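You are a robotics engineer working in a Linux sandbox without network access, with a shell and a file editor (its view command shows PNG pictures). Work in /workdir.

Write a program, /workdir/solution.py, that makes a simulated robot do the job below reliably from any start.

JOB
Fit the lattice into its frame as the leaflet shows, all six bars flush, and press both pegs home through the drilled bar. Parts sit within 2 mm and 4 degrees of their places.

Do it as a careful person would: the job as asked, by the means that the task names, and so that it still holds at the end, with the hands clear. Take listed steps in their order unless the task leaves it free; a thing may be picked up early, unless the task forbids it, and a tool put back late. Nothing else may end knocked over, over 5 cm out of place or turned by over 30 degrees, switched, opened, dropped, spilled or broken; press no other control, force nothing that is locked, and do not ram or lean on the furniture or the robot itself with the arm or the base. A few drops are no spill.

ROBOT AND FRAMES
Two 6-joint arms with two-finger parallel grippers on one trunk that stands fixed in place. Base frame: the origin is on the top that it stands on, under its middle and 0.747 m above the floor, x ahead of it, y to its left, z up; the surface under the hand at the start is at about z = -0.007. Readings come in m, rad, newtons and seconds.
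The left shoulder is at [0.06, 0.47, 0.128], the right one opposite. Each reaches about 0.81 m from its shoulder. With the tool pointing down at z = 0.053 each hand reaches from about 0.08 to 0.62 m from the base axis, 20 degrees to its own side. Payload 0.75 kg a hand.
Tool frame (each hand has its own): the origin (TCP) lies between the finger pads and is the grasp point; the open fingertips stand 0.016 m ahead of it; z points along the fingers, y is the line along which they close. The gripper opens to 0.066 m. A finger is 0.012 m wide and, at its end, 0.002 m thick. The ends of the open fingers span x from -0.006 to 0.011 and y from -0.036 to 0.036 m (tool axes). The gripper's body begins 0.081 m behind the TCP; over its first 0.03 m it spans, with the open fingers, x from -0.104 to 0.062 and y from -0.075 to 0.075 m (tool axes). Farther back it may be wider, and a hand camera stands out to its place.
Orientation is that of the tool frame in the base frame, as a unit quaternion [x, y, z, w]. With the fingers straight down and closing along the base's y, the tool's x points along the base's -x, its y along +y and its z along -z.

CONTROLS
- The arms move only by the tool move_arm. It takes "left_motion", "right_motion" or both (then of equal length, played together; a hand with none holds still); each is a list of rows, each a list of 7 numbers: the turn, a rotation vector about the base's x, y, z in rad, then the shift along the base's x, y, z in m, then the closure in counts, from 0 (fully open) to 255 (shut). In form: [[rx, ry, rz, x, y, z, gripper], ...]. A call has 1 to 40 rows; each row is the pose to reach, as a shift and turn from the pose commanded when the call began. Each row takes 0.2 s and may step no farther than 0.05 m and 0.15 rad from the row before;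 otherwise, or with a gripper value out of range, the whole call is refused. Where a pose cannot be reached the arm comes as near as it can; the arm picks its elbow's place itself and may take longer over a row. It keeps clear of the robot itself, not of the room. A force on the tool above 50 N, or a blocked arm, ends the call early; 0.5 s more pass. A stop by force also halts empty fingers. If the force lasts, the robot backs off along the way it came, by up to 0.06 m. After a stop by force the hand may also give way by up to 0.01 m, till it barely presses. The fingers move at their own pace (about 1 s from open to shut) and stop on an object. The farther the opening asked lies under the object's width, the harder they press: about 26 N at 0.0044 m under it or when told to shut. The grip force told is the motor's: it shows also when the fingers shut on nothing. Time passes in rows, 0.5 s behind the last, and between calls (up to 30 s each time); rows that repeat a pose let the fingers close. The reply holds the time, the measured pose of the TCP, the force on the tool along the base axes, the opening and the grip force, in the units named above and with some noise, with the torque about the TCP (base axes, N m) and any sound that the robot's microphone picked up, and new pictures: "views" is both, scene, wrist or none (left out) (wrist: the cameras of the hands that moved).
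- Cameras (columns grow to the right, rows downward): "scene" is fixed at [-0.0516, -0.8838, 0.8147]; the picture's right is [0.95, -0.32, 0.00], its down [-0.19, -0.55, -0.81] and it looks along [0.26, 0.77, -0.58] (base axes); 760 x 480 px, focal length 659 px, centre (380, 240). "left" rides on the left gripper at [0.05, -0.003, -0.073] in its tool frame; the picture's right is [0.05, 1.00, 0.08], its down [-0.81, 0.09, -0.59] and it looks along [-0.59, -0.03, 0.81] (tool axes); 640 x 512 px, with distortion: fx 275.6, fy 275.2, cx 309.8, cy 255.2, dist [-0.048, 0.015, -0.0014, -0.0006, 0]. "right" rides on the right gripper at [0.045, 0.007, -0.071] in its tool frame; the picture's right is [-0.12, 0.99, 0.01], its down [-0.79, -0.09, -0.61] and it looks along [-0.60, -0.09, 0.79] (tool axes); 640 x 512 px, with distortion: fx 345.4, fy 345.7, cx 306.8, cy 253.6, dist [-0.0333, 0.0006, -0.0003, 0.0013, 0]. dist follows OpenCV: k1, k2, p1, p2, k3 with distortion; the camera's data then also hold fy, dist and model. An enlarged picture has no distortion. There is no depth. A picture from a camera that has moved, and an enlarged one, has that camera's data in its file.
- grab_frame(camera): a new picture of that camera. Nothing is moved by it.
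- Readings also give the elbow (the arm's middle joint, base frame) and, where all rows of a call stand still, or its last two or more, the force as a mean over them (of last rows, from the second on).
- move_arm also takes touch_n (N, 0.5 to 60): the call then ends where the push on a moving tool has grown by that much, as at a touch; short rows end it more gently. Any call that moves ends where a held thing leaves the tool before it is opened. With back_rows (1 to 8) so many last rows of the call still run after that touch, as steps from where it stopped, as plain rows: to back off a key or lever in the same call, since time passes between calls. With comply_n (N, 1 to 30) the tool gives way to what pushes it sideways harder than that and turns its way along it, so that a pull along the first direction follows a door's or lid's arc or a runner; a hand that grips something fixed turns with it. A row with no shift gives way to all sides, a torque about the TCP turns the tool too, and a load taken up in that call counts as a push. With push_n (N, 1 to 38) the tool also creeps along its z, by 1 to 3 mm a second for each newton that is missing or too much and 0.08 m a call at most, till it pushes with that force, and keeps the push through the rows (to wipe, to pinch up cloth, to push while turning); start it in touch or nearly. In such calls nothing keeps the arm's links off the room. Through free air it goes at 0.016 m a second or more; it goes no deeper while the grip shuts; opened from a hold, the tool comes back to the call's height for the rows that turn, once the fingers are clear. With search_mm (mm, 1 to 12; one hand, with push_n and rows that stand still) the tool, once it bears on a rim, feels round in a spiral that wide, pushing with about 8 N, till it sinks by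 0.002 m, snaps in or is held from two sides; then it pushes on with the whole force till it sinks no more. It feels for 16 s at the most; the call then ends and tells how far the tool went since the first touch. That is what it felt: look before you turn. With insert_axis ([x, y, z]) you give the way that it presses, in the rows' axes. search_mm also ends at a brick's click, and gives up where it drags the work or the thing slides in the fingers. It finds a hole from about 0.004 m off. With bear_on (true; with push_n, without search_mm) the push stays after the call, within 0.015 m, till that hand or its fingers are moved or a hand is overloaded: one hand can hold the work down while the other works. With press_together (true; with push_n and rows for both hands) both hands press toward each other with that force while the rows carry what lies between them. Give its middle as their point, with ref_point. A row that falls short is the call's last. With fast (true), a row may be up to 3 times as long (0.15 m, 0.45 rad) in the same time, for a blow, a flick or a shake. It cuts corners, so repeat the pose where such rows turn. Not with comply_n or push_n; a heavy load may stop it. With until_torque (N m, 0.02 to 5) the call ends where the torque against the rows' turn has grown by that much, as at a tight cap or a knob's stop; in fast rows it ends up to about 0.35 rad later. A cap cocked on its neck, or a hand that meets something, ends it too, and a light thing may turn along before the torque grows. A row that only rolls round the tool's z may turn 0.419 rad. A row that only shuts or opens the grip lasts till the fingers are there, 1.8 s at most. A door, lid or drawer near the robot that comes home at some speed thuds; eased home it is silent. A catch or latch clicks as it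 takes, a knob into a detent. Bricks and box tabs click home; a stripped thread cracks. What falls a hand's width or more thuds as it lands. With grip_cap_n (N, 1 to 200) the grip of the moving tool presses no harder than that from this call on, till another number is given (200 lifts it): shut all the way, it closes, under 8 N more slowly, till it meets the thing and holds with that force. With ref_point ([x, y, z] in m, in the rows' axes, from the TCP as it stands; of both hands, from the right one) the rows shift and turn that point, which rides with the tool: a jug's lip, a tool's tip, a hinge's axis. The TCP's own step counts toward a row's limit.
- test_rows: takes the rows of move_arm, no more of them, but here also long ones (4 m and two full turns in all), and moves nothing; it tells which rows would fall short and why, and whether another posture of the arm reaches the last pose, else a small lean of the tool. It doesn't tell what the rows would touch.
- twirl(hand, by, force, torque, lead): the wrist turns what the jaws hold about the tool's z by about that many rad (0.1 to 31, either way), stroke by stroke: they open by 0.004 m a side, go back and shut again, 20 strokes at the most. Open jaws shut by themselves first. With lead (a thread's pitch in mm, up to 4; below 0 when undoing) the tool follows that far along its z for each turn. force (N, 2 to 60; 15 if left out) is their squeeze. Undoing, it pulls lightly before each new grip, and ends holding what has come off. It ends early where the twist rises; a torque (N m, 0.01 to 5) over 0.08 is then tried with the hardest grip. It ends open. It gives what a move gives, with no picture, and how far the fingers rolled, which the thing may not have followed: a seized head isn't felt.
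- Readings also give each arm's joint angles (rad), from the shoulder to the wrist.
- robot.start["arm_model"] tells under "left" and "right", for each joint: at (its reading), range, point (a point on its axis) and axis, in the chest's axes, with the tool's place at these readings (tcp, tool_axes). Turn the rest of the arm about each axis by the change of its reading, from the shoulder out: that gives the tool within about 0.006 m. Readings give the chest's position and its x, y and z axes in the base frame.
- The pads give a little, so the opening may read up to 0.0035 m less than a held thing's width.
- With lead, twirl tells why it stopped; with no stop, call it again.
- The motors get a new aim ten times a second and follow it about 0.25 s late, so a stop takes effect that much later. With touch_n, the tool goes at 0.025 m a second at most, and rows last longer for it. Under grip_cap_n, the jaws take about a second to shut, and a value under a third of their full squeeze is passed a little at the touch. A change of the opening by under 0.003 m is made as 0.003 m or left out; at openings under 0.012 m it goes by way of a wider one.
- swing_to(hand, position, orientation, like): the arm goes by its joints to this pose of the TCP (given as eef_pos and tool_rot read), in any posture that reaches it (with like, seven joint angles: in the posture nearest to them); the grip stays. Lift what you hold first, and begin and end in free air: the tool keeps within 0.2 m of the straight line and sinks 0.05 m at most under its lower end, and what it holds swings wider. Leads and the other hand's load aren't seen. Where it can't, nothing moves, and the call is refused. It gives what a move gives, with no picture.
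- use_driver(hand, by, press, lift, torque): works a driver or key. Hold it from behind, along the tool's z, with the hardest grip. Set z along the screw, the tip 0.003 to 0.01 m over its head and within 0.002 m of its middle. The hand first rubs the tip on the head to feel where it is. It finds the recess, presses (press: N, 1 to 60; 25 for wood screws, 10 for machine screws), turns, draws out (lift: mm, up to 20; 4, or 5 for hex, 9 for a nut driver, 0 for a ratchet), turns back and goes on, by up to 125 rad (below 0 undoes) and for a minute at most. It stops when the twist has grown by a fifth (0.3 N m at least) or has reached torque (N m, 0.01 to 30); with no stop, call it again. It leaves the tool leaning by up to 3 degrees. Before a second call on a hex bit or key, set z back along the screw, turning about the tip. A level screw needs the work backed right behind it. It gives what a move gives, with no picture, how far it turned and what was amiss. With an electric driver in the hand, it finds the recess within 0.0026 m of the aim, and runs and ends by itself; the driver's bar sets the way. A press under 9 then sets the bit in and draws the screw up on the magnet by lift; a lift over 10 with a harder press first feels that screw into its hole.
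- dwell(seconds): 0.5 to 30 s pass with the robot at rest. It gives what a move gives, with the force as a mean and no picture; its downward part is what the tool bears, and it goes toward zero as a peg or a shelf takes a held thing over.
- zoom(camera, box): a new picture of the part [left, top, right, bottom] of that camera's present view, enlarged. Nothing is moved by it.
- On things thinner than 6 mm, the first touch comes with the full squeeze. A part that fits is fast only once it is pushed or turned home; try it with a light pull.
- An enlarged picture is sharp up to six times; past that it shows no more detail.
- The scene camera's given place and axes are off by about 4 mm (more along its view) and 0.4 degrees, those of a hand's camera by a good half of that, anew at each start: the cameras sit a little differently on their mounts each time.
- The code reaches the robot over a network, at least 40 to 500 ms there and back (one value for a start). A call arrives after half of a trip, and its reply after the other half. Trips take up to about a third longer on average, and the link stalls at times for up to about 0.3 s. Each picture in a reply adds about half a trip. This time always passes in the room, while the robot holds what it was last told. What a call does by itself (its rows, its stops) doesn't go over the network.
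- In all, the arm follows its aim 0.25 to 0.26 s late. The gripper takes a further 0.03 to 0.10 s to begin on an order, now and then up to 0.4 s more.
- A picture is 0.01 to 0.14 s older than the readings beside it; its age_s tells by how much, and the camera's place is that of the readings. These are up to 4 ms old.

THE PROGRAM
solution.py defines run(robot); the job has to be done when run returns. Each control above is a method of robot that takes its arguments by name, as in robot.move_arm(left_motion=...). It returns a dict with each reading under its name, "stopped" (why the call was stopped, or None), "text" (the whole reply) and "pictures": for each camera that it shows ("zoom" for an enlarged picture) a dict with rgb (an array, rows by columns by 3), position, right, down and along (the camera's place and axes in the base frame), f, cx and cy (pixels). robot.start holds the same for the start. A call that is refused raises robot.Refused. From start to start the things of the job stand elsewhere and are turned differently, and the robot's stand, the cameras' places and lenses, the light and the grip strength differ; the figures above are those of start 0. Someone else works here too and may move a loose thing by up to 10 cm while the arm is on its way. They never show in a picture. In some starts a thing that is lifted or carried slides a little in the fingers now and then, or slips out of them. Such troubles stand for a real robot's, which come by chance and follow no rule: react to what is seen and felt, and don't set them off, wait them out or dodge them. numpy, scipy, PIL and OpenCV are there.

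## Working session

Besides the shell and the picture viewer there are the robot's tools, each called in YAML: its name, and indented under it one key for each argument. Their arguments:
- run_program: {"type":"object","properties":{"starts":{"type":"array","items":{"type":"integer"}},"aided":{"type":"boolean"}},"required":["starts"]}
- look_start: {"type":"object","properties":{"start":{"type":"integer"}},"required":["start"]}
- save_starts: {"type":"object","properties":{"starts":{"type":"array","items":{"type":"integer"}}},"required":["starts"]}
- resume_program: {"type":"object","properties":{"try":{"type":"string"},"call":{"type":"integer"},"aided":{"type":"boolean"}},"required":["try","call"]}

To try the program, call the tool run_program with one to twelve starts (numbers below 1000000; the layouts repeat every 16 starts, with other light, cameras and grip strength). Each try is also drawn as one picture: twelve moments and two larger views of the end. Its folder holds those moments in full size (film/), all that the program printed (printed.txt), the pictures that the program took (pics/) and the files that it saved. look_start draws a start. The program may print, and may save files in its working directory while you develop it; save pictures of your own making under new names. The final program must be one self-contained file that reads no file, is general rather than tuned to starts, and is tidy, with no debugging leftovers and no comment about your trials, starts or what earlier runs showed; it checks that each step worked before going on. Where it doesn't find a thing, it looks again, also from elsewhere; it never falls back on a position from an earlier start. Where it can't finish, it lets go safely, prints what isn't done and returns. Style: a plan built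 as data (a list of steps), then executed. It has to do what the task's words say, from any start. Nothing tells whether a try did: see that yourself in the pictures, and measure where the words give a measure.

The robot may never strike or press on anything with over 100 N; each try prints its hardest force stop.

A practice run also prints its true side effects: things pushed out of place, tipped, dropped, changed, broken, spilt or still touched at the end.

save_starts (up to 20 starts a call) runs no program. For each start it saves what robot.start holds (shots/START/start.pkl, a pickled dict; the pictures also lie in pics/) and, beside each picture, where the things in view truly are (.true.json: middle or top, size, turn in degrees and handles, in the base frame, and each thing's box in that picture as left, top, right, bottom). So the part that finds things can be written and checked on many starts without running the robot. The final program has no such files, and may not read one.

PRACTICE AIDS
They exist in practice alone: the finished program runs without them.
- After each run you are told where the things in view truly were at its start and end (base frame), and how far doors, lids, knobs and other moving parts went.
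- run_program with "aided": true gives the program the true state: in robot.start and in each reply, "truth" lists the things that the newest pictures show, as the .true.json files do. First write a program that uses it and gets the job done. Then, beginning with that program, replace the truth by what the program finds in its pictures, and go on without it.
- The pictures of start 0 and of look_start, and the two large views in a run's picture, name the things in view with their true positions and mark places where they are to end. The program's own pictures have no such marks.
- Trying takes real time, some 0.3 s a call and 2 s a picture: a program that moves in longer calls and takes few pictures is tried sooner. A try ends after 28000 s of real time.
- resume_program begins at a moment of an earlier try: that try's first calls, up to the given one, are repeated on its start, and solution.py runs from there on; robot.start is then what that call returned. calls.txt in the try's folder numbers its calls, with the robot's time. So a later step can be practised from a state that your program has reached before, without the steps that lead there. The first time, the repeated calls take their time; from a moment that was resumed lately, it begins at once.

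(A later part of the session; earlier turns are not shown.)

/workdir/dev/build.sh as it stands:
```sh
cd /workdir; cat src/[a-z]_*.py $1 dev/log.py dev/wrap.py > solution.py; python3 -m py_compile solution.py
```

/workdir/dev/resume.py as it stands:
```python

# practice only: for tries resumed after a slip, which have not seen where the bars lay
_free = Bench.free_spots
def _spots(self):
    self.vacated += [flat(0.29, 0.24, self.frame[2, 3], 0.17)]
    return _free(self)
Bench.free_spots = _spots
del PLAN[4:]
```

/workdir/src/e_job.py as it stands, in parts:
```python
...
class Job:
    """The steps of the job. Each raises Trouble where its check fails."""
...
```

```bash
cd /workdir && cat src/a_geo.py src/b_vis.py
```

```text
"""Fits a six-bar lattice into its frame and pegs it.

The hand cameras map the table and calibrate both arms against the frame. Every part is then
measured from close by, picked, measured again in the hand, seated and checked in a picture.
"""
import contextlib
import itertools
from collections import namedtuple

import cv2
import numpy as np
from scipy.spatial.transform import Rotation

# Proportions of the kit, as fractions of the frame's side. The side itself is measured.
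WIDTH, HEIGHT, RAIL, SPACING, NOTCH, LAP = 0.0634, 0.0975, 0.0761, 0.229, 0.0652, 0.0768
UPPER_CUT, LOWER_CUT = 0.0483, 0.0499
HOLE_AT, HOLE_RADIUS, PEG_RADIUS, PEG_LENGTH = 0.462, 0.0168, 0.016, 0.144
BLOCK, PEG_AT, PEG_FOOT = (0.339, 0.153, 0.085), 0.085, 0.0425

BARS = ('pale', 'brown', 'drilled')
TOPPLED, UPTURNED = 'toppled ', 'upturned '  # put before the kind of a bar that lies on its side, or upside down
STATES = ('', TOPPLED, UPTURNED)
NAMES = {state + kind: f'{state}{kind} bar' for state in STATES for kind in BARS}
NAMES.update(peg='peg', block='peg block', frame='frame')


class Trouble(Exception):
    """A step did not work out."""


def cheapest(options):
    """Of tuples that begin with a cost, the one that costs least."""
    return min(options, key=lambda option: option[0])


def best_first(matches):
    """Tuples that begin with a rating, from the highest down."""
    return sorted(matches, key=lambda match: -match[0])


# ---------------------------------------------------------------- poses (4 x 4 matrices)

def turn(vector):
    return cv2.Rodrigues(np.asarray(vector, float))[0]


def turn_of(R):
    return Rotation.from_matrix(R).as_rotvec()


def pose(R, p=(0, 0, 0)):
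    T = np.eye(4)
    T[:3, :3], T[:3, 3] = R, p
    return T


def flat(x, y, z, yaw=0.0):
    return pose(turn([0, 0, yaw]), [x, y, z])


def inv(T):
    return pose(T[:3, :3].T, -T[:3, :3].T @ T[:3, 3])


def apply(T, points):
    return np.asarray(points) @ T[:3, :3].T + T[:3, 3]


def shifted(T, shift):
    return pose(T[:3, :3], T[:3, 3] + shift)


def raised(T, dz):
    return shifted(T, [0, 0, dz])


def nudged(T, step):
    """T after a shift step[:3] and a turn step[3:] about its own origin, both in base axes."""
    return pose(turn(step[3:]) @ T[:3, :3], T[:3, 3] + step[:3])


def about(point, vector):
    """The motion that turns about a point."""
    return pose(turn(vector), point - turn(vector) @ point)


def gap(A, B):
    """The step that nudges B to A."""
    return np.r_[A[:3, 3] - B[:3, 3], turn_of(A[:3, :3] @ B[:3, :3].T)]


def yaw_of(T):
    return np.arctan2(-T[0, 1], T[1, 1])


def roll_of(T):
    return np.arctan2(T[2, 1], T[2, 2])


def unrolled(T):
    return T @ pose(turn([-roll_of(T), 0, 0]))


def wrap(angle, period=2 * np.pi):
    return (angle + period / 2) % period - period / 2


def norm(v):
    return np.linalg.norm(v, axis=-1)


def unit(v):
    return v / (norm(v)[..., None] + 1e-12)


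def hand_turn(yaw, lean=0.0):
    """A hand that points down, its camera looking along yaw, its fingers swung that way by lean."""
    return turn([0, 0, yaw]) @ turn([0, -lean, 0]) @ np.diag([-1.0, 1.0, -1.0])


# ---------------------------------------------------------------- seeing

LIGHT = np.array([0.3, 0.35, 0.35])
RED = np.array([1.0, -0.4, -0.6])
WARM = LIGHT + 2 * RED
BROWN = np.array([0.85, -0.5, -0.5])


class View:
    """A picture with its camera model."""

    def __init__(self, picture):
        self.rgb = np.asarray(picture['rgb'])[..., :3].astype(np.float32)
        axes = np.column_stack([picture['right'], picture['down'], picture['along']])
        self.pose = pose(Rotation.from_matrix(axes).as_matrix(), picture['position'])
        self.focal = np.array([picture['f'], picture.get('fy', picture['f'])])
        self.centre = np.array([picture['cx'], picture['cy']]) - 0.5
        self.dist = np.asarray(picture.get('dist', np.zeros(5)), float)
        self.size = np.array(self.rgb.shape[1::-1])
        self.arm = self.joints = None
        soft = cv2.GaussianBlur(self.rgb, (0, 0), 1.0)
        top = soft.max(2)
        black = (top < 0.36 * np.percentile(top, 75)) & (top - soft.min(2) < 8 + 0.25 * top)
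        black = cv2.morphologyEx(black.astype(np.uint8), cv2.MORPH_OPEN, np.ones((7, 7)))
        self.robot_mask = black.astype(np.float32)

    def mask(self, corners, covered):
        """Notes whether the robot covers what lies within these corners."""
        outline = np.linspace(corners, np.roll(corners, -1, 0), 8, axis=1).reshape(-1, 3)
        cv2.fillPoly(self.robot_mask, [self.project(outline).astype(np.int32)], int(covered))

    def project(self, points):
        local = apply(inv(self.pose), points)
        depth = np.maximum(local[..., 2], 1e-3)
        x, y = local[..., 0] / depth, local[..., 1] / depth
        k1, k2, p1, p2, k3 = self.dist
        r = np.minimum(x * x + y * y, 3.0)
        near = r < 3.0
        u = x * k + near * (2 * p1 * x * y + p2 * (r + 2 * x * x))
        v = y * k + near * (2 * p2 * x * y + p1 * (r + 2 * y * y))
        return np.stack([u, v], -1) * self.focal + self.centre

    def sample(self, uv, image=None):
        image = self.rgb if image is None else image
        where = uv.reshape(len(uv), -1, 2).astype(np.float32)
        values = cv2.remap(image, where, None, cv2.INTER_LINEAR, borderMode=cv2.BORDER_REPLICATE)
        return values.reshape(uv.shape[:-1] + image.shape[2:])

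    def shows(self, uv):
        """Which pixels lie in the picture and are not covered by the robot."""
        return ((uv > 2) & (uv < self.size - 3)).all(-1) & (self.sample(uv, self.robot_mask) < 0.3)


class Timber:
    """A box with box-shaped cuts and round holes. Its top stands out from its surroundings by the tint."""

    def __init__(self, size, cuts, holes, tint):
        self.half, self.tint = np.array(size) / 2, tint
        cuts = np.clip(np.reshape(cuts, (-1, 2, 3)), -self.half, self.half)
        ticks = [np.unique(np.r_[-h, h, cuts[..., a].ravel()].round(9)) for a, h in enumerate(self.half)]
        middles = np.stack(np.meshgrid(*[(t[1:] + t[:-1]) / 2 for t in ticks], indexing='ij'), -1)
        solid = np.ones(middles.shape[:3], bool)
        for low, high in cuts:
            solid &= ~((middles > low) & (middles < high)).all(-1)
        self.boxes = np.array([[[ticks[a][cell[a] + e] for a in range(3)] for e in (0, 1)]
                               for cell in np.argwhere(solid)])
        self.tops = self.boxes[self.boxes[:, 1, 2] > self.half[2] - 1e-6]
        self.top_points = self.tops.mean(1) * [1, 1, 0] + [0, 0, self.half[2]]
        rows, axis = [], np.eye(3)
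        for a, b, c in ((0, 1, 2), (1, 2, 0), (2, 0, 1)):
            cells = np.pad(solid, 1).transpose(a, b, c)
            for i, j, k in np.ndindex(len(ticks[a]) - 1, len(ticks[b]), len(ticks[c])):
                around = cells[i + 1, j:j + 2, k:k + 2]
                if around.sum() != 1:
                    continue
                out_b, out_c = 1 - 2 * np.argwhere(around)[0]
                low, high = ticks[a][i:i + 2]
                count = max(14 if a == 1 and abs(ticks[0][k]) == ticks[0][-1] else 1, round((high - low) / 0.003))
                for s in low + (np.arange(count) + 0.5) * (high - low) / count:
                    point = s * axis[a] + ticks[b][j] * axis[b] + ticks[c][k] * axis[c]
                    rows.append([point, axis[a], out_b * axis[b], out_c * axis[c]])
        for (x, radius), angle in itertools.product(holes, np.arange(14) * np.pi / 7):
            outward, along, up = turn([0, 0, angle])
            rows.append([radius * outward + [x, 0, self.half[2]], along, up, -outward])
        self.rim = np.array(rows).transpose(1, 0, 2)

    def hides(self, T, view, points):
        """Which of the points this piece covers in the view."""
        points = apply(inv(T), points)
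        ray = apply(inv(T), view.pose[:3, 3]) - points
        scale = norm(ray)[:, None] / np.where(np.abs(ray) < 1e-9, 1e-9, ray)
        enter, leave = 0.0003, norm(ray)[:, None]
        for a in range(3):
            t0, t1 = [(self.boxes[None, :, e, a] - points[:, a, None]) * scale[:, a, None] for e in (0, 1)]
            enter, leave = np.maximum(enter, np.minimum(t0, t1)), np.minimum(leave, np.maximum(t0, t1))
        return (leave > enter).any(1)

    def edges(self, T, view):
        """Edge points that face the camera, each with its direction, its inner side and its tint."""
        points, along, one, two = self.rim @ T[:3, :3].T
        points = points + T[:3, 3]
        ray = unit(view.pose[:3, 3] - points)
        a, b = (ray * one).sum(1), (ray * two).sum(1)
        swap = (b + 2 * (two[:, 2] > 0.7) * (b > 0) > a + 2 * (one[:, 2] > 0.7) * (a > 0))[:, None]
        face, inward = np.where(swap, two, one), -np.where(swap, one, two)
        top = face[:, 2] > 0.7
        keep = (np.maximum(a, b) > 0.12) & (inward[:, 2] < 0.7) & ~self.hides(T, view, points)
        return points[keep], along[keep], inward[keep], np.outer(top[keep], self.tint)


class Dowel:
    """A dark cylinder along its z axis."""

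    def __init__(self, radius, length):
        self.half = np.array([radius, radius, length / 2])

    def edges(self, T, view):
        radius, _, half = self.half
        eye = apply(inv(T), view.pose[:3, 3])
        rows = [[[0, s * radius, z], [0, 0, 1], [0, -s, 0]]
                for s in (-1, 1) for z in np.linspace(-0.85, 0.85, 14) * half]
        for end, a in itertools.product((-1, 1), np.linspace(-1, 1, 7)):
            x, y = np.cos(a) * np.sign(half - end * eye[2]), np.sin(a)
            rows.append([[radius * x, radius * y, end * (half - 0.0004)], [-y, x, 0], [0, 0, -end]])
        facing = T @ flat(0, 0, 0, np.arctan2(eye[1], eye[0]))
        points, along, inward = np.array(rows).transpose(1, 0, 2) @ facing[:3, :3].T
        return points + T[:3, 3], along, inward, np.tile(-LIGHT, (len(points), 1))


def make_shape(kind, side):
    """The model of one kind of part, for a frame of this side."""
    top, half = HEIGHT / 2, NOTCH / 2
    lines = (-SPACING, 0, SPACING)
    from_above = [[(x - half, -1, top - UPPER_CUT), (x + half, 1, 1)] for x in lines]
    from_below = [[(x - half, -1, -1), (x + half, 1, LOWER_CUT - top)] for x in lines]
    laps = [[(x - LAP, -1, -1), (x + LAP, 1, LOWER_CUT - top)] for x in (-0.5, 0.5)]
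    if kind == 'peg':
        return Dowel(PEG_RADIUS * side, PEG_LENGTH * side)
    if kind == 'frame':
        window = [[(RAIL - 0.5, RAIL - 0.5, -1), (0.5 - RAIL, 0.5 - RAIL, 1)]]
        size, cuts = (1, 1, HEIGHT), window + from_above + np.array(from_above)[..., [1, 0, 2]].tolist()
    elif kind == 'block':
        size, cuts = BLOCK, []
    else:
        size, cuts = (1, WIDTH, HEIGHT), laps + (from_above if 'pale' in kind else from_below)
    if kind.startswith(TOPPLED):
        size, cuts = [np.array(x)[..., [0, 2, 1]] for x in (size, cuts)]
    if kind.startswith(UPTURNED):
        cuts = np.sort(np.array(cuts) * [1, 1, -1], axis=1)
    holes = [(x, HOLE_RADIUS) for x in (-HOLE_AT, HOLE_AT) if kind == 'drilled']
    tint = LIGHT if kind == 'frame' or 'pale' in kind else WARM
    return Timber(*[np.array(x) * side for x in (size, cuts, holes)], tint)


Fit = namedtuple('Fit', 'pose support count cov')


def edge_hits(view, uv, tangent, normal, tint, reach):
    """The three strongest colour steps across each edge point: offsets in pixels, and strengths."""
    step = 0.5 if reach < 8 else 1.0
    s = np.arange(-np.ceil(reach) - 2, np.ceil(reach) + 2.01, step)
    line = uv[:, None] + s[:, None] * normal[:, None]
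    profile = view.sample(line[:, :, None] + np.linspace(-1, 1, 5)[:, None] * tangent[:, None, None]).mean(2)
    x = np.arange(-2, 2.01, step)
    kernel = x * np.exp(-x * x)
    slope = cv2.filter2D(profile, -1, kernel[None] / (kernel @ x), borderType=cv2.BORDER_REPLICATE)
    size = np.sqrt((slope * slope).mean(2) + 2 * slope.var(2))
    fitting = ((slope / (profile + 12) * tint[:, None]).sum(2) >= 0) & view.shows(line + 2 * normal[:, None])
    a, b, c = size[:, :-2], size[:, 1:-1], size[:, 2:]
    peaks = np.where((b > a) & (b >= c) & (b > 2.5) & (np.abs(s[1:-1]) <= reach) & fitting[:, 1:-1], b, 0)
    offsets = s[1:-1] + step * 0.5 * (a - c) / np.minimum(a - 2 * b + c, -1e-6)
    best = np.argsort(-peaks, 1)[:, :3]
    strength = np.take_along_axis(peaks, best, 1)
    strength *= strength > 0.25 * strength[:, :1]
    return np.where(strength > 0, np.take_along_axis(offsets, best, 1), 0), strength


def edge_evidence(shape, T, view, others, reach, tinted):
    """For each edge point in view: its motion with the pose, nearby hits, and its search range."""
    points, along, inward, tint = shape.edges(T, view)
    uv = view.project(points)
    keep = ((uv > 2) & (uv < view.size - 3)).all(1)
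    for other, place in others:
        keep &= ~other.hides(place, view, points + 0.0004 * (unit(view.pose[:3, 3] - points) - inward) - [0, 0, 0.0008])
    if keep.sum() < 3:
        return None
    points, along, inward, tint, uv = [x[keep] for x in (points, along, inward, tint, uv)]
    tangent = view.project(points + 0.0009 * along) - uv
    normal = unit(tangent[:, ::-1] * [1, -1])
    normal *= np.sign(((view.project(points + 0.001 * inward) - uv) * normal).sum(1) + 1e-9)[:, None]
    motion = np.stack([((view.project(points + 1e-5 * e) - uv) * normal).sum(1) / 1e-5 for e in np.eye(3)], 1)
    ranges = np.maximum(reach * norm(motion), 1.8)
    offsets, strength = edge_hits(view, uv, tangent, normal, tint * tinted, np.percentile(ranges, 80))
    motion = np.c_[motion, np.cross(points - T[:3, 3], motion)]
    return motion, offsets, strength / (strength + 6), ranges, view.shows(uv + 2 * normal)


def fit(shape, T, views, spread, others=(), reach=0.004, tinted=True):
    """Lays the shape's edges onto the pictures' edges.

    spread is how far the pose may be off, in the shape's own axes; others are the (shape, pose)
    pairs that may cover it. The support is the share of its visible edge points that were found.
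    """
    first, axes = T, np.kron(np.eye(2), T[:3, :3])
    prior = axes @ np.diag(np.asarray(spread, float) ** -2) @ axes.T
    for width in [w for w in (0.008, 0.008, 0.006, 0.004, 0.003, 0.002, 0.001, 0.001) if w <= reach]:
        evidence = [e for e in (edge_evidence(shape, T, view, others, width, tinted) for view in views) if e]
        if not evidence:
            return Fit(T, 0.0, 0, np.linalg.inv(prior))
        motion, offsets, trust, ranges, shown = [np.concatenate(x) for x in zip(*evidence)]
        step, pull, index = np.zeros(6), prior @ gap(first, T), np.arange(len(motion))
        for share in (0.6, 0.5, 0.4, 0.3, 0.3, 0.3):
            sigma = share * ranges
            likely = trust * np.exp(-0.5 * ((offsets - (motion @ step)[:, None]) / sigma[:, None]) ** 2)
            weight = likely.max(1) / (2 * sigma) ** 2
            information = motion.T @ (motion * weight[:, None]) + prior
            step = np.linalg.solve(information, motion.T @ (weight * offsets[index, likely.argmax(1)]) + pull)
        T = nudged(T, step)
    found = likely.max(1) > 0.1
    return Fit(T, found.sum() / max((shown | found).sum(), 8), found.sum(), np.linalg.inv(information))


def merit(found):
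    return found.support * min(1, found.count / 30)


def lengthwise(T, span):
    """Poses along T's length, up to span either way, the nearest first."""
    return [T @ flat(x, 0, 0) for x in sorted(np.arange(-span, span + 0.001, 0.005).round(3), key=abs)]


def fit_along(shape, T, views, spread, others=(), span=0.025):
    """The best of several fits along the shape's length, where its long edges give no hold."""
    T = fit(shape, T, views, spread, others, reach=0.006).pose
    return max((fit(shape, S, views, spread, others, reach=0.003) for S in lengthwise(T, span)), key=merit)


def darkness(views, point, radius, cover=None):
    """How much darker a spot on a level face is than the wood round it: near 1 for a hole."""
    ring = np.array([[np.cos(a), np.sin(a), 0] for a in np.arange(8) * np.pi / 4]) * radius
    values = []
    for view in views:
        uv = view.project(point + np.array([0.4 * ring, 1.6 * ring]))
        steep = unit(view.pose[:3, 3] - point)[2] > 0.75
        if steep and view.shows(uv[1]).all() and not (cover and cover[0].hides(cover[1], view, point[None])[0]):
            inner, outer = np.median(view.sample(uv)[..., 0], axis=1)
            values.append(1 - inner / max(inner, outer, 1))
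    return np.mean(values) if values else 0.0


def brownness(points, views):
    """How red and dark these points look."""
    pixels = [(view, view.project(points)) for view in views]
    colours = np.concatenate([view.sample(uv)[view.shows(uv)] for view, uv in pixels])
    return np.median(np.log(colours + 12) @ BROWN) if len(colours) else -np.inf


class Chart:
    """Pictures laid onto a level plane, as if seen from straight above."""
    CELL = 0.002

    def __init__(self, views, z, low, high):
        self.z, self.low, self.layers = z, low, []
        x, y = [np.arange(a, b, self.CELL) for a, b in zip(low, high)]
        grid = np.stack(np.broadcast_arrays(x[None], y[:, None], z), -1)
        for view in views:
            uv = view.project(grid)
            shown = cv2.erode(view.shows(uv).astype(np.uint8), np.ones((5, 5)))
            weight = shown * unit(view.pose[:3, 3] - grid)[..., 2] ** 8
            self.layers.append((cv2.GaussianBlur(np.log(view.sample(uv) + 12), (0, 0), 0.9), weight))

    def inflow(self, tint):
        """Summed over a patch, this tells how steadily the tint grows across the patch's outline."""
        total = 0
        for colour, weight in self.layers:
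            dy, dx = np.gradient(colour @ tint)
            size = np.hypot(dx, dy) + 0.04
            total = total - weight * (np.gradient(dx / size, axis=1) + np.gradient(dy / size, axis=0))
        return (total / (0.02 + sum(weight for _, weight in self.layers))).astype(np.float32)

    def matches(self, shape, count, span=180):
        """The (score, pose) pairs where the outline of the shape's top fits best."""
        r = int(norm(shape.half[:2]) / self.CELL) + 2
        stencil = np.zeros((8 * r + 1, 8 * r + 1), np.float32)
        for (x0, y0, _), (x1, y1, _) in np.round(shape.tops / self.CELL * 4 + 4 * r + 0.5).astype(int):
            stencil[y0:y1, x0:x1] = 1
        outline = sum(np.abs(np.diff(stencil, axis=a)).sum() for a in (0, 1)) / 4
        stencil, inflow = cv2.blur(stencil, (5, 5)) / outline, self.inflow(shape.tint)
        best, yaws = np.full_like(inflow, -1), np.zeros_like(inflow)
        for degrees in range(-span // 2, span // 2, 2):
            warp = cv2.getRotationMatrix2D((4 * r, 4 * r), -degrees, 0.25) - [0, 0, 3 * r]
            kernel = cv2.warpAffine(stencil, warp, (2 * r + 1, 2 * r + 1))
            score = cv2.filter2D(inflow, -1, kernel, borderType=cv2.BORDER_CONSTANT)
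            yaws[score > best] = np.radians(degrees)
            best = np.maximum(best, score)
        rows, columns = np.indices(best.shape) * self.CELL
        places, found = columns + self.low[0] + 1j * (rows + self.low[1]), []
        for _ in range(count):
            j = np.unravel_index(best.argmax(), best.shape)
            found.append((best[j], flat(places[j].real, places[j].imag, self.z - shape.half[2], yaws[j])))
            away = (places - places[j]) * np.exp(-1j * yaws[j])
            best[(np.abs(away.real) < shape.half[0]) & (np.abs(away.imag) < 1.5 * shape.half[1])] = -1
        return found
```

```bash
cd /workdir && cat src/c_arm.py; cat dev/log.py dev/wrap.py
```

```text
# ---------------------------------------------------------------- the arms

JOINTS = [0, 1, 3, 4, 5, 6]
SAG = np.array([0, 0.014, 0.02, 0, -0.004, 0])  # where the soft joints rest, against their command
DRAG = np.array([0.004, 0.003, 0.008, 0.0015, 0.002, 0.003])  # how far friction holds them back
DRAG_BY_REACH = np.array([0, 0.03, 0, 0, 0, 0])
STIFFNESS = np.array([170, 170, 160, 80, 80, 80])  # N m per rad
FULL_OPENING, HAND_LENGTH, SHUT_FINGERTIP = 0.066, 0.2, 0.0185
FINGER = np.array([(0.004, y, z) for y, z in (
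    (0.002, 0.018), (0.006, 0.018), (0.036, -0.017), (0.062, -0.02), (0.062, -0.062), (0.004, -0.062))])
BETWEEN_FINGERS = np.array([(0.004, -1, -0.062), (0.004, 1, -0.062), (0.004, 1, 0.06), (0.004, -1, 0.06)])
EASY_REACH, FULL_REACH = 0.52, 0.597  # from the shoulder to the wrist


class Arm:
    """One arm: its calibrated kinematics, and moves that allow for its sag and friction."""

    def __init__(self, robot, name):
        self.robot, self.name, self.sign = robot, name, 1 if name == 'left' else -1
        start = robot.start
        model, chest = start['arm_model'][name], np.array(start['chest position'])
        self.rest, self.range, points, axes = [np.array(model[key], float)[JOINTS]
                                               for key in ('at', 'range', 'point', 'axis')]
        self.points, self.axes = points + chest, unit(axes)
        self.shoulder = self.points[1]
        self.tip = pose(Rotation.from_matrix(np.transpose(model['tool_axes'])).as_matrix(), model['tcp'] + chest)
        self.bias, self.mount, self.sag = np.zeros(6), np.zeros(6), SAG.copy()
        self.lens = inv(self.read_pose(start)) @ View(start['pictures'][name]).pose
        self.jaws, self.heard_snap = FULL_OPENING, False
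        self.note(start)
        self.command = self.forward(self.joints - SAG)[0]

    def read_pose(self, reply):
        return pose(Rotation.from_quat(reply[self.name + '_tool_rot']).as_matrix(), reply[self.name + '_eef_pos'])

    def note(self, reply):
        """Takes in the readings of a reply, and its picture if it has one."""
        picture = reply.get('pictures', {}).get(self.name)
        self.view = View(picture) if picture else None
        read = self.view.pose @ inv(self.lens) if picture else self.read_pose(reply)
        self.joints = self.inverse(read, np.array(reply[self.name + '_joint angles'])[JOINTS])
        self.opening, self.force = reply[self.name + '_opening'], np.array(reply[self.name + '_ft_force'])
        self.heard_snap |= 'snap' in str(reply.get('heard'))
        if picture:
            half = self.opening / 2
            self.view.mask(apply(read, BETWEEN_FINGERS * [1, half + 0.002, 1]), False)
            for side in (-1, 1):
                self.view.mask(apply(read, (FINGER + [0, half, 0]) * [1, side, 1]), True)
            self.view.arm, self.view.joints, self.view.pose = self, self.joints, self.camera(self.joints)[0]

    @property
    def tool(self):
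        return self.forward(self.joints + self.bias)[0]

    def forward(self, joints):
        """The tool's pose at these joint angles, and how it moves with each."""
        R, t, axes, points = np.eye(3), np.zeros(3), [], []
        for axis, point, angle in zip(self.axes, self.points, joints - self.rest):
            axes.append(R @ axis)
            points.append(R @ point + t)
            R = R @ turn(axis * angle)
            t = points[-1] - R @ point
        T = pose(R, t) @ self.tip
        return T, np.hstack([np.cross(axes, T[:3, 3] - points), axes]).T

    def camera(self, joints):
        """The camera's true pose at these readings, and how it moves with bias and mount."""
        T, motion = self.forward(joints + self.bias)
        C = T @ nudged(self.lens, self.mount)
        motion[:3] += np.cross(motion[3:].T, C[:3, 3] - T[:3, 3]).T
        return C, np.hstack([motion, np.kron(np.eye(2), T[:3, :3])])

    def wrist(self, T):
        """From the shoulder to the wrist."""
        return T[:3, 3] - HAND_LENGTH * T[:3, 2] - self.shoulder

    def bearings(self, T):
        """The way the arm points, and how far the hand is twisted against that."""
        x, y, _ = self.wrist(T)
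        return np.arctan2(y, x), wrap(yaw_of(T) - np.arctan2(y, x))

    def inverse(self, T, joints=None):
        wrist = self.wrist(T)
        T = shifted(T, unit(wrist) * min(0, FULL_REACH + 0.006 - norm(wrist)))
        if joints is None:
            bearing, twist = self.bearings(T)
            bend = np.arccos(min(norm(wrist) / (FULL_REACH + 0.009), 0.98))
            slope, dip = np.arccos(unit(wrist)[2]), np.arctan2(T[:2, 2] @ unit(wrist[:2]), -T[2, 2])
            joints = np.array([-self.sign * bearing, slope - bend - 0.2, 2 * bend + 0.2, 0,
                               max(np.pi - dip - slope - bend, 0.4), self.sign * twist])
        for _ in range(25):
            reached, motion = self.forward(joints)
            step = np.linalg.solve(motion.T @ motion + 1e-6 * np.eye(6), motion.T @ gap(T, reached))
            joints = joints + step * 0.3 / max(np.abs(step).max(), 0.3)
            joints[2] = max(joints[2], 0.25)
            if np.abs(step).max() < 1e-3:
                break
        return joints

    def strain(self, T):
        """How awkward a pose is for this arm; infinite where it is out of reach."""
        reach = norm(self.wrist(T))
        if reach > FULL_REACH or norm(self.wrist(T)[:2]) < 0.105:
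            return np.inf
        joints = self.inverse(T)
        if joints[4] < 0.3 or (joints < self.range[:, 0] + 0.12).any() or (joints > self.range[:, 1] - 0.12).any():
            return np.inf
        return (max(0, reach - EASY_REACH) / 0.06) ** 3 + (joints[5] / 3) ** 2 + 4 * max(0, 0.8 - joints[4]) ** 2

    def line(self, A, B, step):
        """Poses on the straight way from A to B, the hand twisting the way that the wrist allows."""
        a, b = sum(self.bearings(A)), sum(self.bearings(B))
        lean = turn([0, 0, -a]) @ A[:3, :3]
        tilt = turn_of(turn([0, 0, -b]) @ B[:3, :3] @ lean.T)
        shift = B[:3, 3] - A[:3, 3]
        count = int(max(norm(shift), np.hypot(b - a, norm(tilt)) / 3.5) / step) + 1
        return [pose(turn([0, 0, a + (b - a) * s]) @ turn(tilt * s) @ lean, A[:3, 3] + shift * s)
                for s in np.arange(1, count + 1) / count]

    def play(self, commands, **options):
        """Sends commanded poses as rows, split so as to keep within the limits of a row and a call."""
        commands = list(commands)
        closure = float(np.clip(255 * (1 - self.jaws / FULL_OPENING), 0, 255))
        while commands:
            rows, last = [], self.command
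            while commands and len(rows) < 40 and norm(gap(last, self.command)[3:]) < 2.8:
                step = gap(commands[0], last)
                parts = np.ceil(max(norm(step[:3]) / 0.048, norm(step[3:]) / 0.13))
                last = nudged(last, step / parts) if parts > 1 else commands.pop(0)
                rows.append(np.roll(gap(last, self.command), 3).tolist() + [closure])
            reply = self.robot.move_arm(**{self.name + '_motion': rows}, **({} if commands else options))
            self.command = last
            self.note(reply)
            if reply['stopped']:
                self.sag, self.command = SAG.copy(), self.forward(self.joints - SAG)[0]
                raise Trouble(f"the {self.name} arm stopped: {reply['stopped']}")

    def go(self, *goals, step=0.03, touching=False, push=0, look=False):
        """Moves through true tool poses, then presses down with up to push newtons.

        In free air it learns the joints' sag from where they end.
        """
        joints = self.joints + self.bias
        drag = DRAG + DRAG_BY_REACH * max(0, norm((goals[-1][:3, 3] - self.shoulder)[:2]) - 0.24)
        lead = np.clip((self.inverse(self.command, self.joints) - self.joints + self.sag) / drag, -1, 1)
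        gain = 1 if norm(gap(goals[-1], self.tool)[:3]) > 0.012 else 0.6
        travel, commands = np.zeros(6), []
        for A, B in zip((self.tool,) + goals, goals):
            for T in self.line(A, B, step):
                change = self.inverse(T, joints) - joints
                joints = joints + change
                lead, travel = np.clip(lead + change / 0.001, -1, 1), np.clip(travel + change / 0.005, -1, 1)
                aim = joints - self.bias - self.sag + drag * lead
                commands.append(self.forward(aim)[0])
        give = -self.forward(joints)[1][2] / STIFFNESS
        commands += [self.forward(aim + give * force)[0] for force in np.arange(push, 0, -1.5)[::-1]]
        self.play(commands + commands[-1:] * (2 * look), **({'views': 'wrist'} if look else {}))
        if not (touching or push or self.force[2] > 14):
            lag = self.joints - aim
            sag = np.where(np.abs(travel) > 0.99, lag + drag * travel, np.clip(self.sag, lag - drag, lag + drag))
            self.sag = self.sag + gain * (sag - self.sag)
            if np.abs(self.sag - SAG).max() > 0.15:
                self.sag, self.command = SAG.copy(), self.forward(self.joints - SAG)[0]
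        return self.view

    def bear_down(self, force):
        """Presses down by this many newtons more."""
        aim, give = self.inverse(self.command, self.joints), -self.forward(self.joints)[1][2] / STIFFNESS
        self.play([self.forward(aim + give * force * share)[0] for share in (0.25, 0.5, 0.75, 1)])

    def press(self, force, done):
        """Bears down harder and harder, up to this force, till done() is true or the arm stops."""
        with contextlib.suppress(Trouble):
            for _ in range(force // 3 + 2):
                if done() or self.force[2] > force:
                    break
                self.bear_down(3)
                say('bear', round(self.tool[2, 3] * 1e3, 1), self.force)

    def steer(self, goal, point):
        """The goal, tilted about a point so that the fine wrist joints make the sideways correction."""
        error = (self.wrist(self.tool) - self.wrist(goal)) * [1, 1, 0]
        lever = self.wrist(goal) + self.shoulder - point
        tilt = np.clip(np.cross([0, 0, 1], error) / lever[2], -0.025, 0.025)
        return about(point, tilt) @ goal

    def grip(self, opening):
        self.jaws = opening
        self.play([self.command] * 2)

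    def holds(self):
        """Whether something keeps the fingers from shutting."""
        self.play([self.command] * 4)
        return self.jaws == 0 and self.opening > 0.003


def calibrate(arms, sightings, frame, side):
    """Finds the joints' and cameras' offsets, with the frame's pose and side, from sightings of it.

    A sighting holds a view, the frame's pose in that camera for a side of 1, and its covariance.
    """
    spread = np.r_[np.tile([0.03] * 6 + [0.003] * 3 + [0.004] * 3, 2), np.ones(5)]
    wobble = np.diag([0.0005 ** 2] * 3 + [0.002 ** 2] * 3)
    for _ in range(5):
        offsets = np.concatenate([np.r_[arm.bias, arm.mount] for arm in arms] + [np.zeros(5)])
        information, pull = np.diag(spread ** -2), -offsets / spread ** 2
        for view, seen, cov in sightings:
            camera, camera_motion = view.arm.camera(view.joints)
            T = camera @ pose(seen[:3, :3], seen[:3, 3] * side)
            ray, lever, motion = T[:3, 3] - camera[:3, 3], np.eye(6), np.zeros((6, 29))
            lever[:3, 3:] = np.cross(np.eye(3), ray).T
            first = 12 * arms.index(view.arm)
            motion[:, first:first + 12] = lever @ camera_motion
            motion[[0, 1, 2, 5], [24, 25, 26, 27]] = -1
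            motion[:3, 28] = ray
            error, weight = gap(T, frame), np.linalg.inv(cov + lever @ wobble @ lever.T)
            weight /= 1 + error @ weight @ error / 20
            information += motion.T @ weight @ motion
            pull -= motion.T @ weight @ error
        step = np.linalg.solve(information, pull)
        for arm, part in zip(arms, step[:24].reshape(2, 2, 6)):
            arm.bias, arm.mount = arm.bias + part[0], arm.mount + part[1]
        frame, side = nudged(frame, np.r_[step[24:27], 0, 0, step[27]]), side * (1 + step[28])
    return frame, side
import pickle, numpy as np
class Logged:
    def __init__(self, robot):
        self._r = robot; self.start = robot.start; self.Refused = robot.Refused
        self.log = [('start', {}, self._strip(robot.start))]
    def _strip(self, r):
        o = {k: v for k, v in r.items() if k != 'pictures'}
        o['pictures'] = {c: {k: v for k, v in p.items() if k != 'rgb'} for c, p in r.get('pictures', {}).items()}
        return o
    def note(self, tag, **kw):
        self.log.append(('note', dict(tag=tag, **kw), {}))
    def save(self):
        pickle.dump(self.log, open('log.pkl', 'wb'))
    def __getattr__(self, name):
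        f = getattr(self._r, name)
        def g(**kw):
            try:
                r = f(**kw)
            except self.Refused as e:
                self.log.append((name, kw, {'refused': str(e)})); raise
            self.log.append((name, kw, self._strip(r)))
            return r
        return g

import traceback
_LOG = None
def say(tag, *a):
    if _LOG is not None:
        _LOG.note(tag, args=[tuple(x) if isinstance(x, tuple) else str(x) if isinstance(x, Exception) else x for x in a])
    f = lambda x: np.array2string(np.asarray(x, float), precision=2 if np.abs(x).max() < 2 else 1, suppress_small=True, max_line_width=200, separator=',').replace(' ', '') if isinstance(x, np.ndarray) and x.size else str(x)
    if a and isinstance(a[0], Fit):
        d = gap(inv(a[1]) @ a[0].pose, np.eye(4)) * 1e3
        s = '%.2f/%d %s' % (a[0].support, a[0].count, f(d.round(1)))
    elif tag == 'side': s = str(a[0])
    else: s = ' '.join(f(x) for x in a)
    line = '%d %s %s' % (sum(n != 'note' for n, _, _ in _LOG.log) - 1 if _LOG else 0, tag, s)
    if _LOG is None: print(line)
    else: open('trace.txt', 'a').write(line + '\n')
_run = run
def run(robot):
    global _LOG
    _LOG = Logged(robot)
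    try:
        _run(_LOG)
    except Exception:
        print(traceback.format_exc()[-300:])
    finally:
        _LOG.save()
```

```bash
cd /workdir && sed -n 22,36p runs/040_start126/calls.txt | cut -c1-200; echo; sed -n 40,52p runs/040_start40961/calls.txt | cut -c1-200; cat runs/040_start126/printed.txt; cat runs/040_start40961/printed.txt; sh dev/build.sh dev/resume.py; ls runs | tail -5
```

```text
22 110.2 s move_arm
23 113.7 s move_arm
24 115.8 s move_arm
25 117.0 s move_arm
26 118.4 s move_arm
27 119.9 s move_arm
28 122.3 s move_arm
29 123.8 s move_arm
30 124.7 s move_arm
31 126.0 s move_arm
32 127.6 s move_arm
33 132.5 s move_arm
34 134.6 s move_arm
35 136.8 s move_arm
36 138.9 s move_arm

40 154.4 s move_arm
41 157.6 s move_arm
42 159.4 s move_arm
43 160.6 s move_arm
44 162.0 s move_arm
45 164.2 s move_arm
46 165.6 s move_arm
47 166.4 s move_arm
48 167.8 s move_arm
49 169.4 s move_arm
50 174.0 s move_arm
51 176.1 s move_arm
52 178.1 s move_arm
Trying to fit the first pale bar: the left arm stopped: stopped in row 7 (left hand): the held thing left the tool; the commanded pose is now the measured one
Trying to fit the first pale bar: the pale bar is not where it was
Trying to fit the third pale bar: no loose pale bar is seen
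Trying to fit the third pale bar: the pale bar is not where it was
Trying to fit the third pale bar: no loose pale bar is seen
Trying to fit the third pale bar: the pale bar is not where it was
Trying to fit the third pale bar: no loose pale bar is seen
Not done: fit the third pale bar; fit the first brown bar; fit the second brown bar; fit the drilled bar; set the first peg; press the first peg home; set the second peg; press the second peg home; check that all bars are flush
Trying to fit the second pale bar: the left arm stopped: stopped in row 4 (left hand): the held thing left the tool; the commanded pose is now the measured one
Trying to fit the third pale bar: no loose pale bar is seen
Trying to fit the third pale bar: no loose pale bar is seen
Trying to fit the third pale bar: the toppled pale bar is not where it was
Trying to fit the third pale bar: the toppled pale bar is not where it was
Trying to check that all bars are flush: a pale bar does not look flush
Trying to check that all bars are flush: a pale bar does not look flush
Trying to check that all bars are flush: a pale bar does not look flush
Trying to check that all bars are flush: a pale bar does not look flush
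Trying to check that all bars are flush: a pale bar does not look flush
Not done: check that all bars are flush
040_start40961
040_start524297
040_start700003
040_start73006
040_start987658
```

resume_program:
  try: "040_start126"
  call: 31
  aided: true

```text
start 126: the program ran to its end; ended at 126 s after 0 calls; force stops 0; side effects: none; picture: runs/041_start126/film.png
truly, at the start (base frame, m): lattice frame middle [0.205, 0.001, 0.007], turned 6.0 degrees; pale lattice bar middle [0.309, 0.179, 0.007], turned 1.0 degrees; pale lattice bar middle [0.328, 0.239, 0.007], turned 11.0 degrees; pale lattice bar middle [0.291, -0.293, 0.007], turned -162.0 degrees; brown lattice bar middle [0.282, 0.305, 0.007], turned 12.0 degrees; drilled lattice bar middle [0.341, -0.153, 0.007], turned 7.0 degrees; brown lattice bar middle [0.204, -0.218, 0.007], turned 14.0 degrees; dark peg middle [0.268, 0.381, 0.023], turned 40.0 degrees; dark peg middle [0.31, 0.378, 0.023], turned 102.0 degrees; lattice leaflet middle [0.588, 0.036, 0.127], turned -85.0 degrees; peg block middle [0.289, 0.38, 0.005], turned -4.0 degrees; brass spacer middle [0.274, -0.348, 0.007], turned -93.0 degrees; brass spacer middle [0.336, -0.345, 0.007], turned -74.0 degrees
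truly, at the end (base frame, m): 
arms = [Arm(robot, 'left'), Arm(robot, 'right')]
                 ~~~^^^^^^^^^^^^^^^
  File "solution.py", line 454, in __init__
    self.lens = inv(self.read_pose(start)) @ View(start['pictures'][name]).pose
                                                  ~~~~~~~~~~~~~~~~~^^^^^^
KeyError: 'left'
```

```bash
cd /workdir && cat >> dev/resume.py <<'EOF'
_init = Job.__init__
def _init2(self, robot):
    start = dict(robot.start); start['pictures'] = {}
    for name in ('left', 'right'):
        reply = robot.grab_frame(camera=name)
        start['pictures'].update(reply['pictures'])
    reply = robot.dwell(seconds=0.5)
    start.update({k: v for k, v in reply.items() if k != 'pictures'})
    robot.start = start
    _init(self, robot)
Job.__init__ = _init2
EOF
sh dev/build.sh dev/resume.py
```

```text
(no output)
```

resume_program:
  try: "040_start126"
  call: 31
  aided: true

```text
start 126: the program ran to its end; ended at 419 s after 91 calls; force stops 0; side effects: none; picture: runs/042_start126/film.png
truly, at the start (base frame, m): lattice frame middle [0.205, 0.001, 0.007], turned 6.0 degrees; pale lattice bar middle [0.309, 0.179, 0.007], turned 1.0 degrees; pale lattice bar middle [0.328, 0.239, 0.007], turned 11.0 degrees; pale lattice bar middle [0.291, -0.293, 0.007], turned -162.0 degrees; brown lattice bar middle [0.282, 0.305, 0.007], turned 12.0 degrees; drilled lattice bar middle [0.341, -0.153, 0.007], turned 7.0 degrees; brown lattice bar middle [0.204, -0.218, 0.007], turned 14.0 degrees; dark peg middle [0.268, 0.381, 0.023], turned 40.0 degrees; dark peg middle [0.31, 0.378, 0.023], turned 102.0 degrees; lattice leaflet middle [0.588, 0.036, 0.127], turned -85.0 degrees; peg block middle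 [0.289, 0.38, 0.005], turned -4.0 degrees; brass spacer middle [0.274, -0.348, 0.007], turned -93.0 degrees; brass spacer middle [0.336, -0.345, 0.007], turned -74.0 degrees
truly, at the end (base frame, m): lattice frame middle [0.205, 0.003, 0.007], turned 6.0 degrees; pale lattice bar middle [0.205, 0.003, 0.007], turned -84.0 degrees; pale lattice bar middle [0.261, 0.008, 0.007], turned -84.0 degrees; pale lattice bar middle [0.149, -0.003, 0.007], turned -84.0 degrees; brown lattice bar middle [0.282, 0.305, 0.007], turned 12.0 degrees; drilled lattice bar middle [0.341, -0.153, 0.007], turned 7.0 degrees; brown lattice bar middle [0.204, -0.218, 0.007], turned 14.0 degrees; dark peg middle [0.268, 0.381, 0.023], turned 40.0 degrees; dark peg middle [0.31, 0.378, 0.023], turned 102.0 degrees; peg block middle [0.289, 0.38, 0.005], turned -4.0 degrees; brass spacer middle [0.274, -0.348, 0.007], turned -93.0 degrees; brass spacer middle [0.336, -0.345, 0.007], turned -74.0 degrees; short rail blank middle [0.293, -0.586, 0.006], turned -90.0 degrees; red wedge middle [0.231, 0.692, 0.021], turned -110.0 degrees; guide bar middle [0.489, -0.556, 0.002], turned -95.0 degrees; dowel block middle [0.092, 0.673, 0.006], turned -29.0 degrees
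All steps are done.
```

```bash
cd /workdir && cat runs/042_start126/trace.txt | cut -c1-150
```

```text
13 sightings [0.92,0.88,0.92,0.93,0.87,0.91,0.92]
23 sightings [0.71,0.83,0.9,0.9,0.82,0.87,0.87]
23 side 0.2479
23 holes [1.2,0.03]
23 refound 0.90/1281 [-0.1,-0.1,-0.1,-0.1,2.4,-0.5]
23 candidate pale 1.24 [0.31,0.18,0.01] 0.04 [0.83,0.21] 0.0
23 way pale [0.98,0.71]
23 candidate pale 1.19 [0.3,-0.3,0.01] 0.31 [1.93,0.41] 0.01
23 way pale [0.93,0.63]
23 candidate pale 1.03 [0.29,0.31,0.] 0.21 [-0.51,-0.45] 0.0
23 holes 0.01
23 candidate pale 0.96 [0.35,-0.15,0.] 0.12 [-1.56,-1.28] -0.0
23 holes 1.4
23 candidate brown 1.3 [0.29,0.31,0.] 0.21 [-0.42,-0.46] -0.0
23 holes 0.01
23 way brown [0.94,0.54]
23 candidate brown 1.27 [0.21,-0.22,0.] 0.24 [-0.95,-1.53] -0.0
23 holes 0.01
23 way brown [0.91,0.55]
23 candidate brown 1.24 [0.35,-0.15,0.] 0.12 [-1.16,-1.28] -0.0
23 holes 1.4
23 way drilled [0.97,0.58]
23 candidate upturned pale 1.3 [0.3,0.21,0.01] 0.18 [1.45,1.15] -0.01
23 way pale [0.58,0.91]
23 candidate block 1.27 [0.29,0.38,0.] [0.89,1.]
23 candidate block 0.91 [0.19,0.73,0.] [0.,0.]
23 candidate block 0.89 [0.49,-0.51,0.01] [0.24,0.07]
23 plan upturned  left 0.85 16.0
25 bar 0.98/207 [-0.1,-0.3,0.5,-3.1,0.5,1.2]
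26 bar 1.00/135 [0.,-0.,-0.4,-0.,-1.5,-2.4]
26 shifted -0.03
26 room [14.8,30.3]
28 grasp [0.5,0.3,2.1,-6.7,-3.4,4.5]
29 width 15.0
31 meet 0.37 [0.21,0.06,0.15] [-35.,0.,125.]
32 held 0.94/61 [-0.,-0.4,-0.5,0.,-8.6,-5.8]
33 bar 0.95/200 [1.,-0.9,-1.2,1.,-4.5,-6.8]
34 bar 0.95/194 [0.2,0.,-0.,1.1,-1.1,0.3]
36 grasp [-1.5,-0.2,0.4,0.6,-2.5,-0.1]
37 width 23.0
40 meet 0.31 [0.21,-0.06,0.15] [35.,0.,-90.]
41 held 0.98/131 [-0.8,-0.,0.,-0.1,7.8,0.2]
42 bar 0.94/202 [0.3,0.8,-1.,-3.9,-3.5,-1.2]
43 bar 0.91/179 [0.1,0.1,-0.1,-2.3,-1.2,-0.2]
45 grasp [-0.7,-0.4,-2.5,5.5,-3.8,-2.8]
46 width 14.9
50 held 0.95/168 [0.4,-0.1,0.5,0.1,-4.1,7.1]
50 frame 0.91/239 [0.1,0.,0.7,0.7,0.2,-0.4]
52 over 1 [-0.31,-0.22] [-0.1,-2.,1.9,-3.,-3.4,0.]
53 over 1 [0.02,-0.25] [-0.1,-0.4,0.4,2.6,-3.2,-1.5]
54 held 0.93/160 [-0.2,0.,0.2,0.,-0.9,-3.8]
54 ends [-0.01,0.3]
58 frame 0.87/615 [0.4,-3.3,-0.6,-1.1,-1.1,-1.4]
58 CHECK 0.91/214 [-0.1,-0.,-0.1,-0.2,-4.2,-0.]
58 plan pale left 0.63 0.0 [2.3,-84.1]
59 bar 0.98/245 [1.3,-1.6,0.,-0.5,0.4,2.8]
60 bar 1.00/204 [0.,0.,0.7,1.1,1.9,-0.9]
60 shifted -0.07
60 room [36.5,52.2]
62 grasp [0.5,0.6,0.6,2.5,-0.7,-0.1]
63 width 15.0
65 held 0.96/179 [-0.,-0.1,-3.5,0.1,64.6,0.3]
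65 frame 0.94/385 [0.1,0.2,0.5,1.6,2.2,-0.6]
67 over -1 [0.85,0.08] [0.4,0.8,1.3,-1.3,-1.3,-3.]
68 over -1 [-0.14,0.13] [0.1,-0.9,1.1,-12.9,1.5,0.8]
70 held 0.98/177 [0.,-0.,-0.2,0.2,7.2,0.1]
70 ends [0.12,0.45]
74 frame 0.89/653 [-0.5,2.8,-0.8,0.1,-0.8,4.4]
74 CHECK 0.92/225 [-0.4,-0.1,0.3,-0.1,0.2,0.7]
74 plan pale right 0.44 0.0 [17.9,96.1]
76 bar 1.00/234 [1.6,1.2,-0.6,-0.9,-2.5,-0.9]
77 bar 1.00/193 [0.1,0.5,0.4,-0.8,4.,0.3]
77 shifted -0.1
77 room [95.,79.4]
79 grasp [-0.6,0.8,0.6,-1.,-1.2,-4.6]
80 width 15.0
82 held 0.99/188 [0.2,0.1,0.1,-0.2,-3.9,0.1]
82 frame 0.84/372 [0.3,0.1,0.7,-0.8,1.4,1.4]
84 over 1 [-0.1,0.46] [-0.2,0.7,0.9,0.2,-1.6,2.5]
85 over 1 [-0.49,0.12] [0.1,1.4,0.6,-1.1,-3.,2.8]
86 held 0.97/170 [0.,-0.1,0.1,-0.3,-2.4,-0.4]
86 ends [0.64,-0.09]
90 frame 0.88/715 [-0.3,2.2,-0.6,1.4,-0.8,-5.2]
90 CHECK 0.98/207 [0.3,-0.1,0.3,0.1,0.6,1.7]
91 DONE 
```

View /workdir/runs/042_start126/film.png

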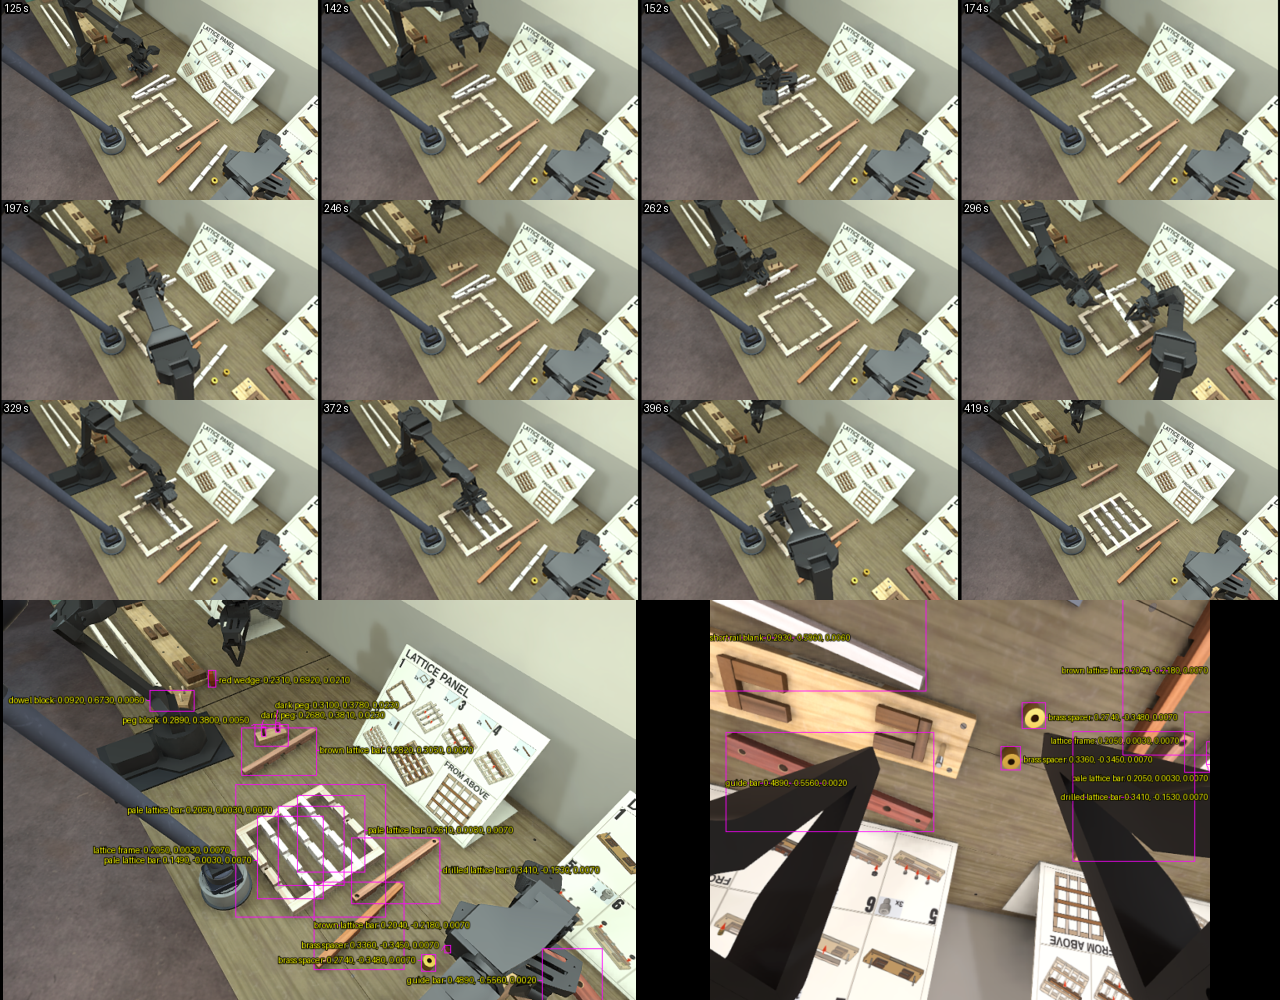

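resume_program:
  try: "040_start40961"
  call: 48
  aided: true

```text
start 40961: the program ran to its end; ended at 540 s after 103 calls; force stops 0; side effects: none; picture: runs/043_start40961/film.png
truly, at the start (base frame, m): lattice frame middle [0.248, 0.004, 0.002], turned -95.0 degrees; pale lattice bar middle [0.29, 0.164, 0.002], turned 1.0 degrees; pale lattice bar middle [0.284, 0.236, 0.002], turned 10.0 degrees; pale lattice bar middle [0.214, -0.246, 0.002], turned -171.0 degrees; brown lattice bar middle [0.234, -0.19, 0.002], turned 7.0 degrees; drilled lattice bar middle [0.441, 0.405, 0.002], turned -171.0 degrees; brown lattice bar middle [0.288, -0.322, 0.002], turned -11.0 degrees; dark peg middle [0.384, 0.331, 0.018], turned 115.0 degrees; dark peg middle [0.425, 0.34, 0.018], turned -25.0 degrees; peg block middle [0.404, 0.336, 0.0], turned 13.0 degrees; lattice leaflet middle [0.571, -0.005, 0.128], turned -91.0 degrees; brass spacer middle [0.356, -0.392, 0.002], turned -143.0 degrees
truly, at the end (base frame, m): lattice frame middle [0.242, 0.001, 0.002], turned -94.0 degrees; pale lattice bar middle [0.237, -0.055, 0.002], turned -4.0 degrees; pale lattice bar middle [0.246, 0.057, 0.002], turned -4.0 degrees; pale lattice bar middle [0.241, 0.001, 0.002], turned 175.0 degrees; brown lattice bar middle [0.234, -0.19, 0.002], turned 7.0 degrees; drilled lattice bar middle [0.441, 0.405, 0.002], turned -171.0 degrees; brown lattice bar middle [0.288, -0.322, 0.002], turned -11.0 degrees; dark peg middle [0.384, 0.331, 0.018], turned 115.0 degrees; dark peg middle [0.425, 0.34, 0.018], turned -25.0 degrees; brass spacer middle [0.239, -0.386, 0.002], turned -35.0 degrees; brass spacer middle [0.356, -0.392, 0.002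], turned -143.0 degrees; peg block middle [0.404, 0.336, 0.0], turned 13.0 degrees; short rail blank middle [0.206, -0.618, 0.002], turned -117.0 degrees; red wedge middle [0.305, 0.661, 0.019], turned -135.0 degrees; guide bar middle [0.409, -0.618, -0.002], turned -99.0 degrees; trial dowel middle [0.066, 0.644, 0.018], turned -65.0 degrees
Trying to fit the second pale bar: the pale bar is not where it was
Trying to fit the third pale bar: no loose pale bar is seen
All steps are done.
```

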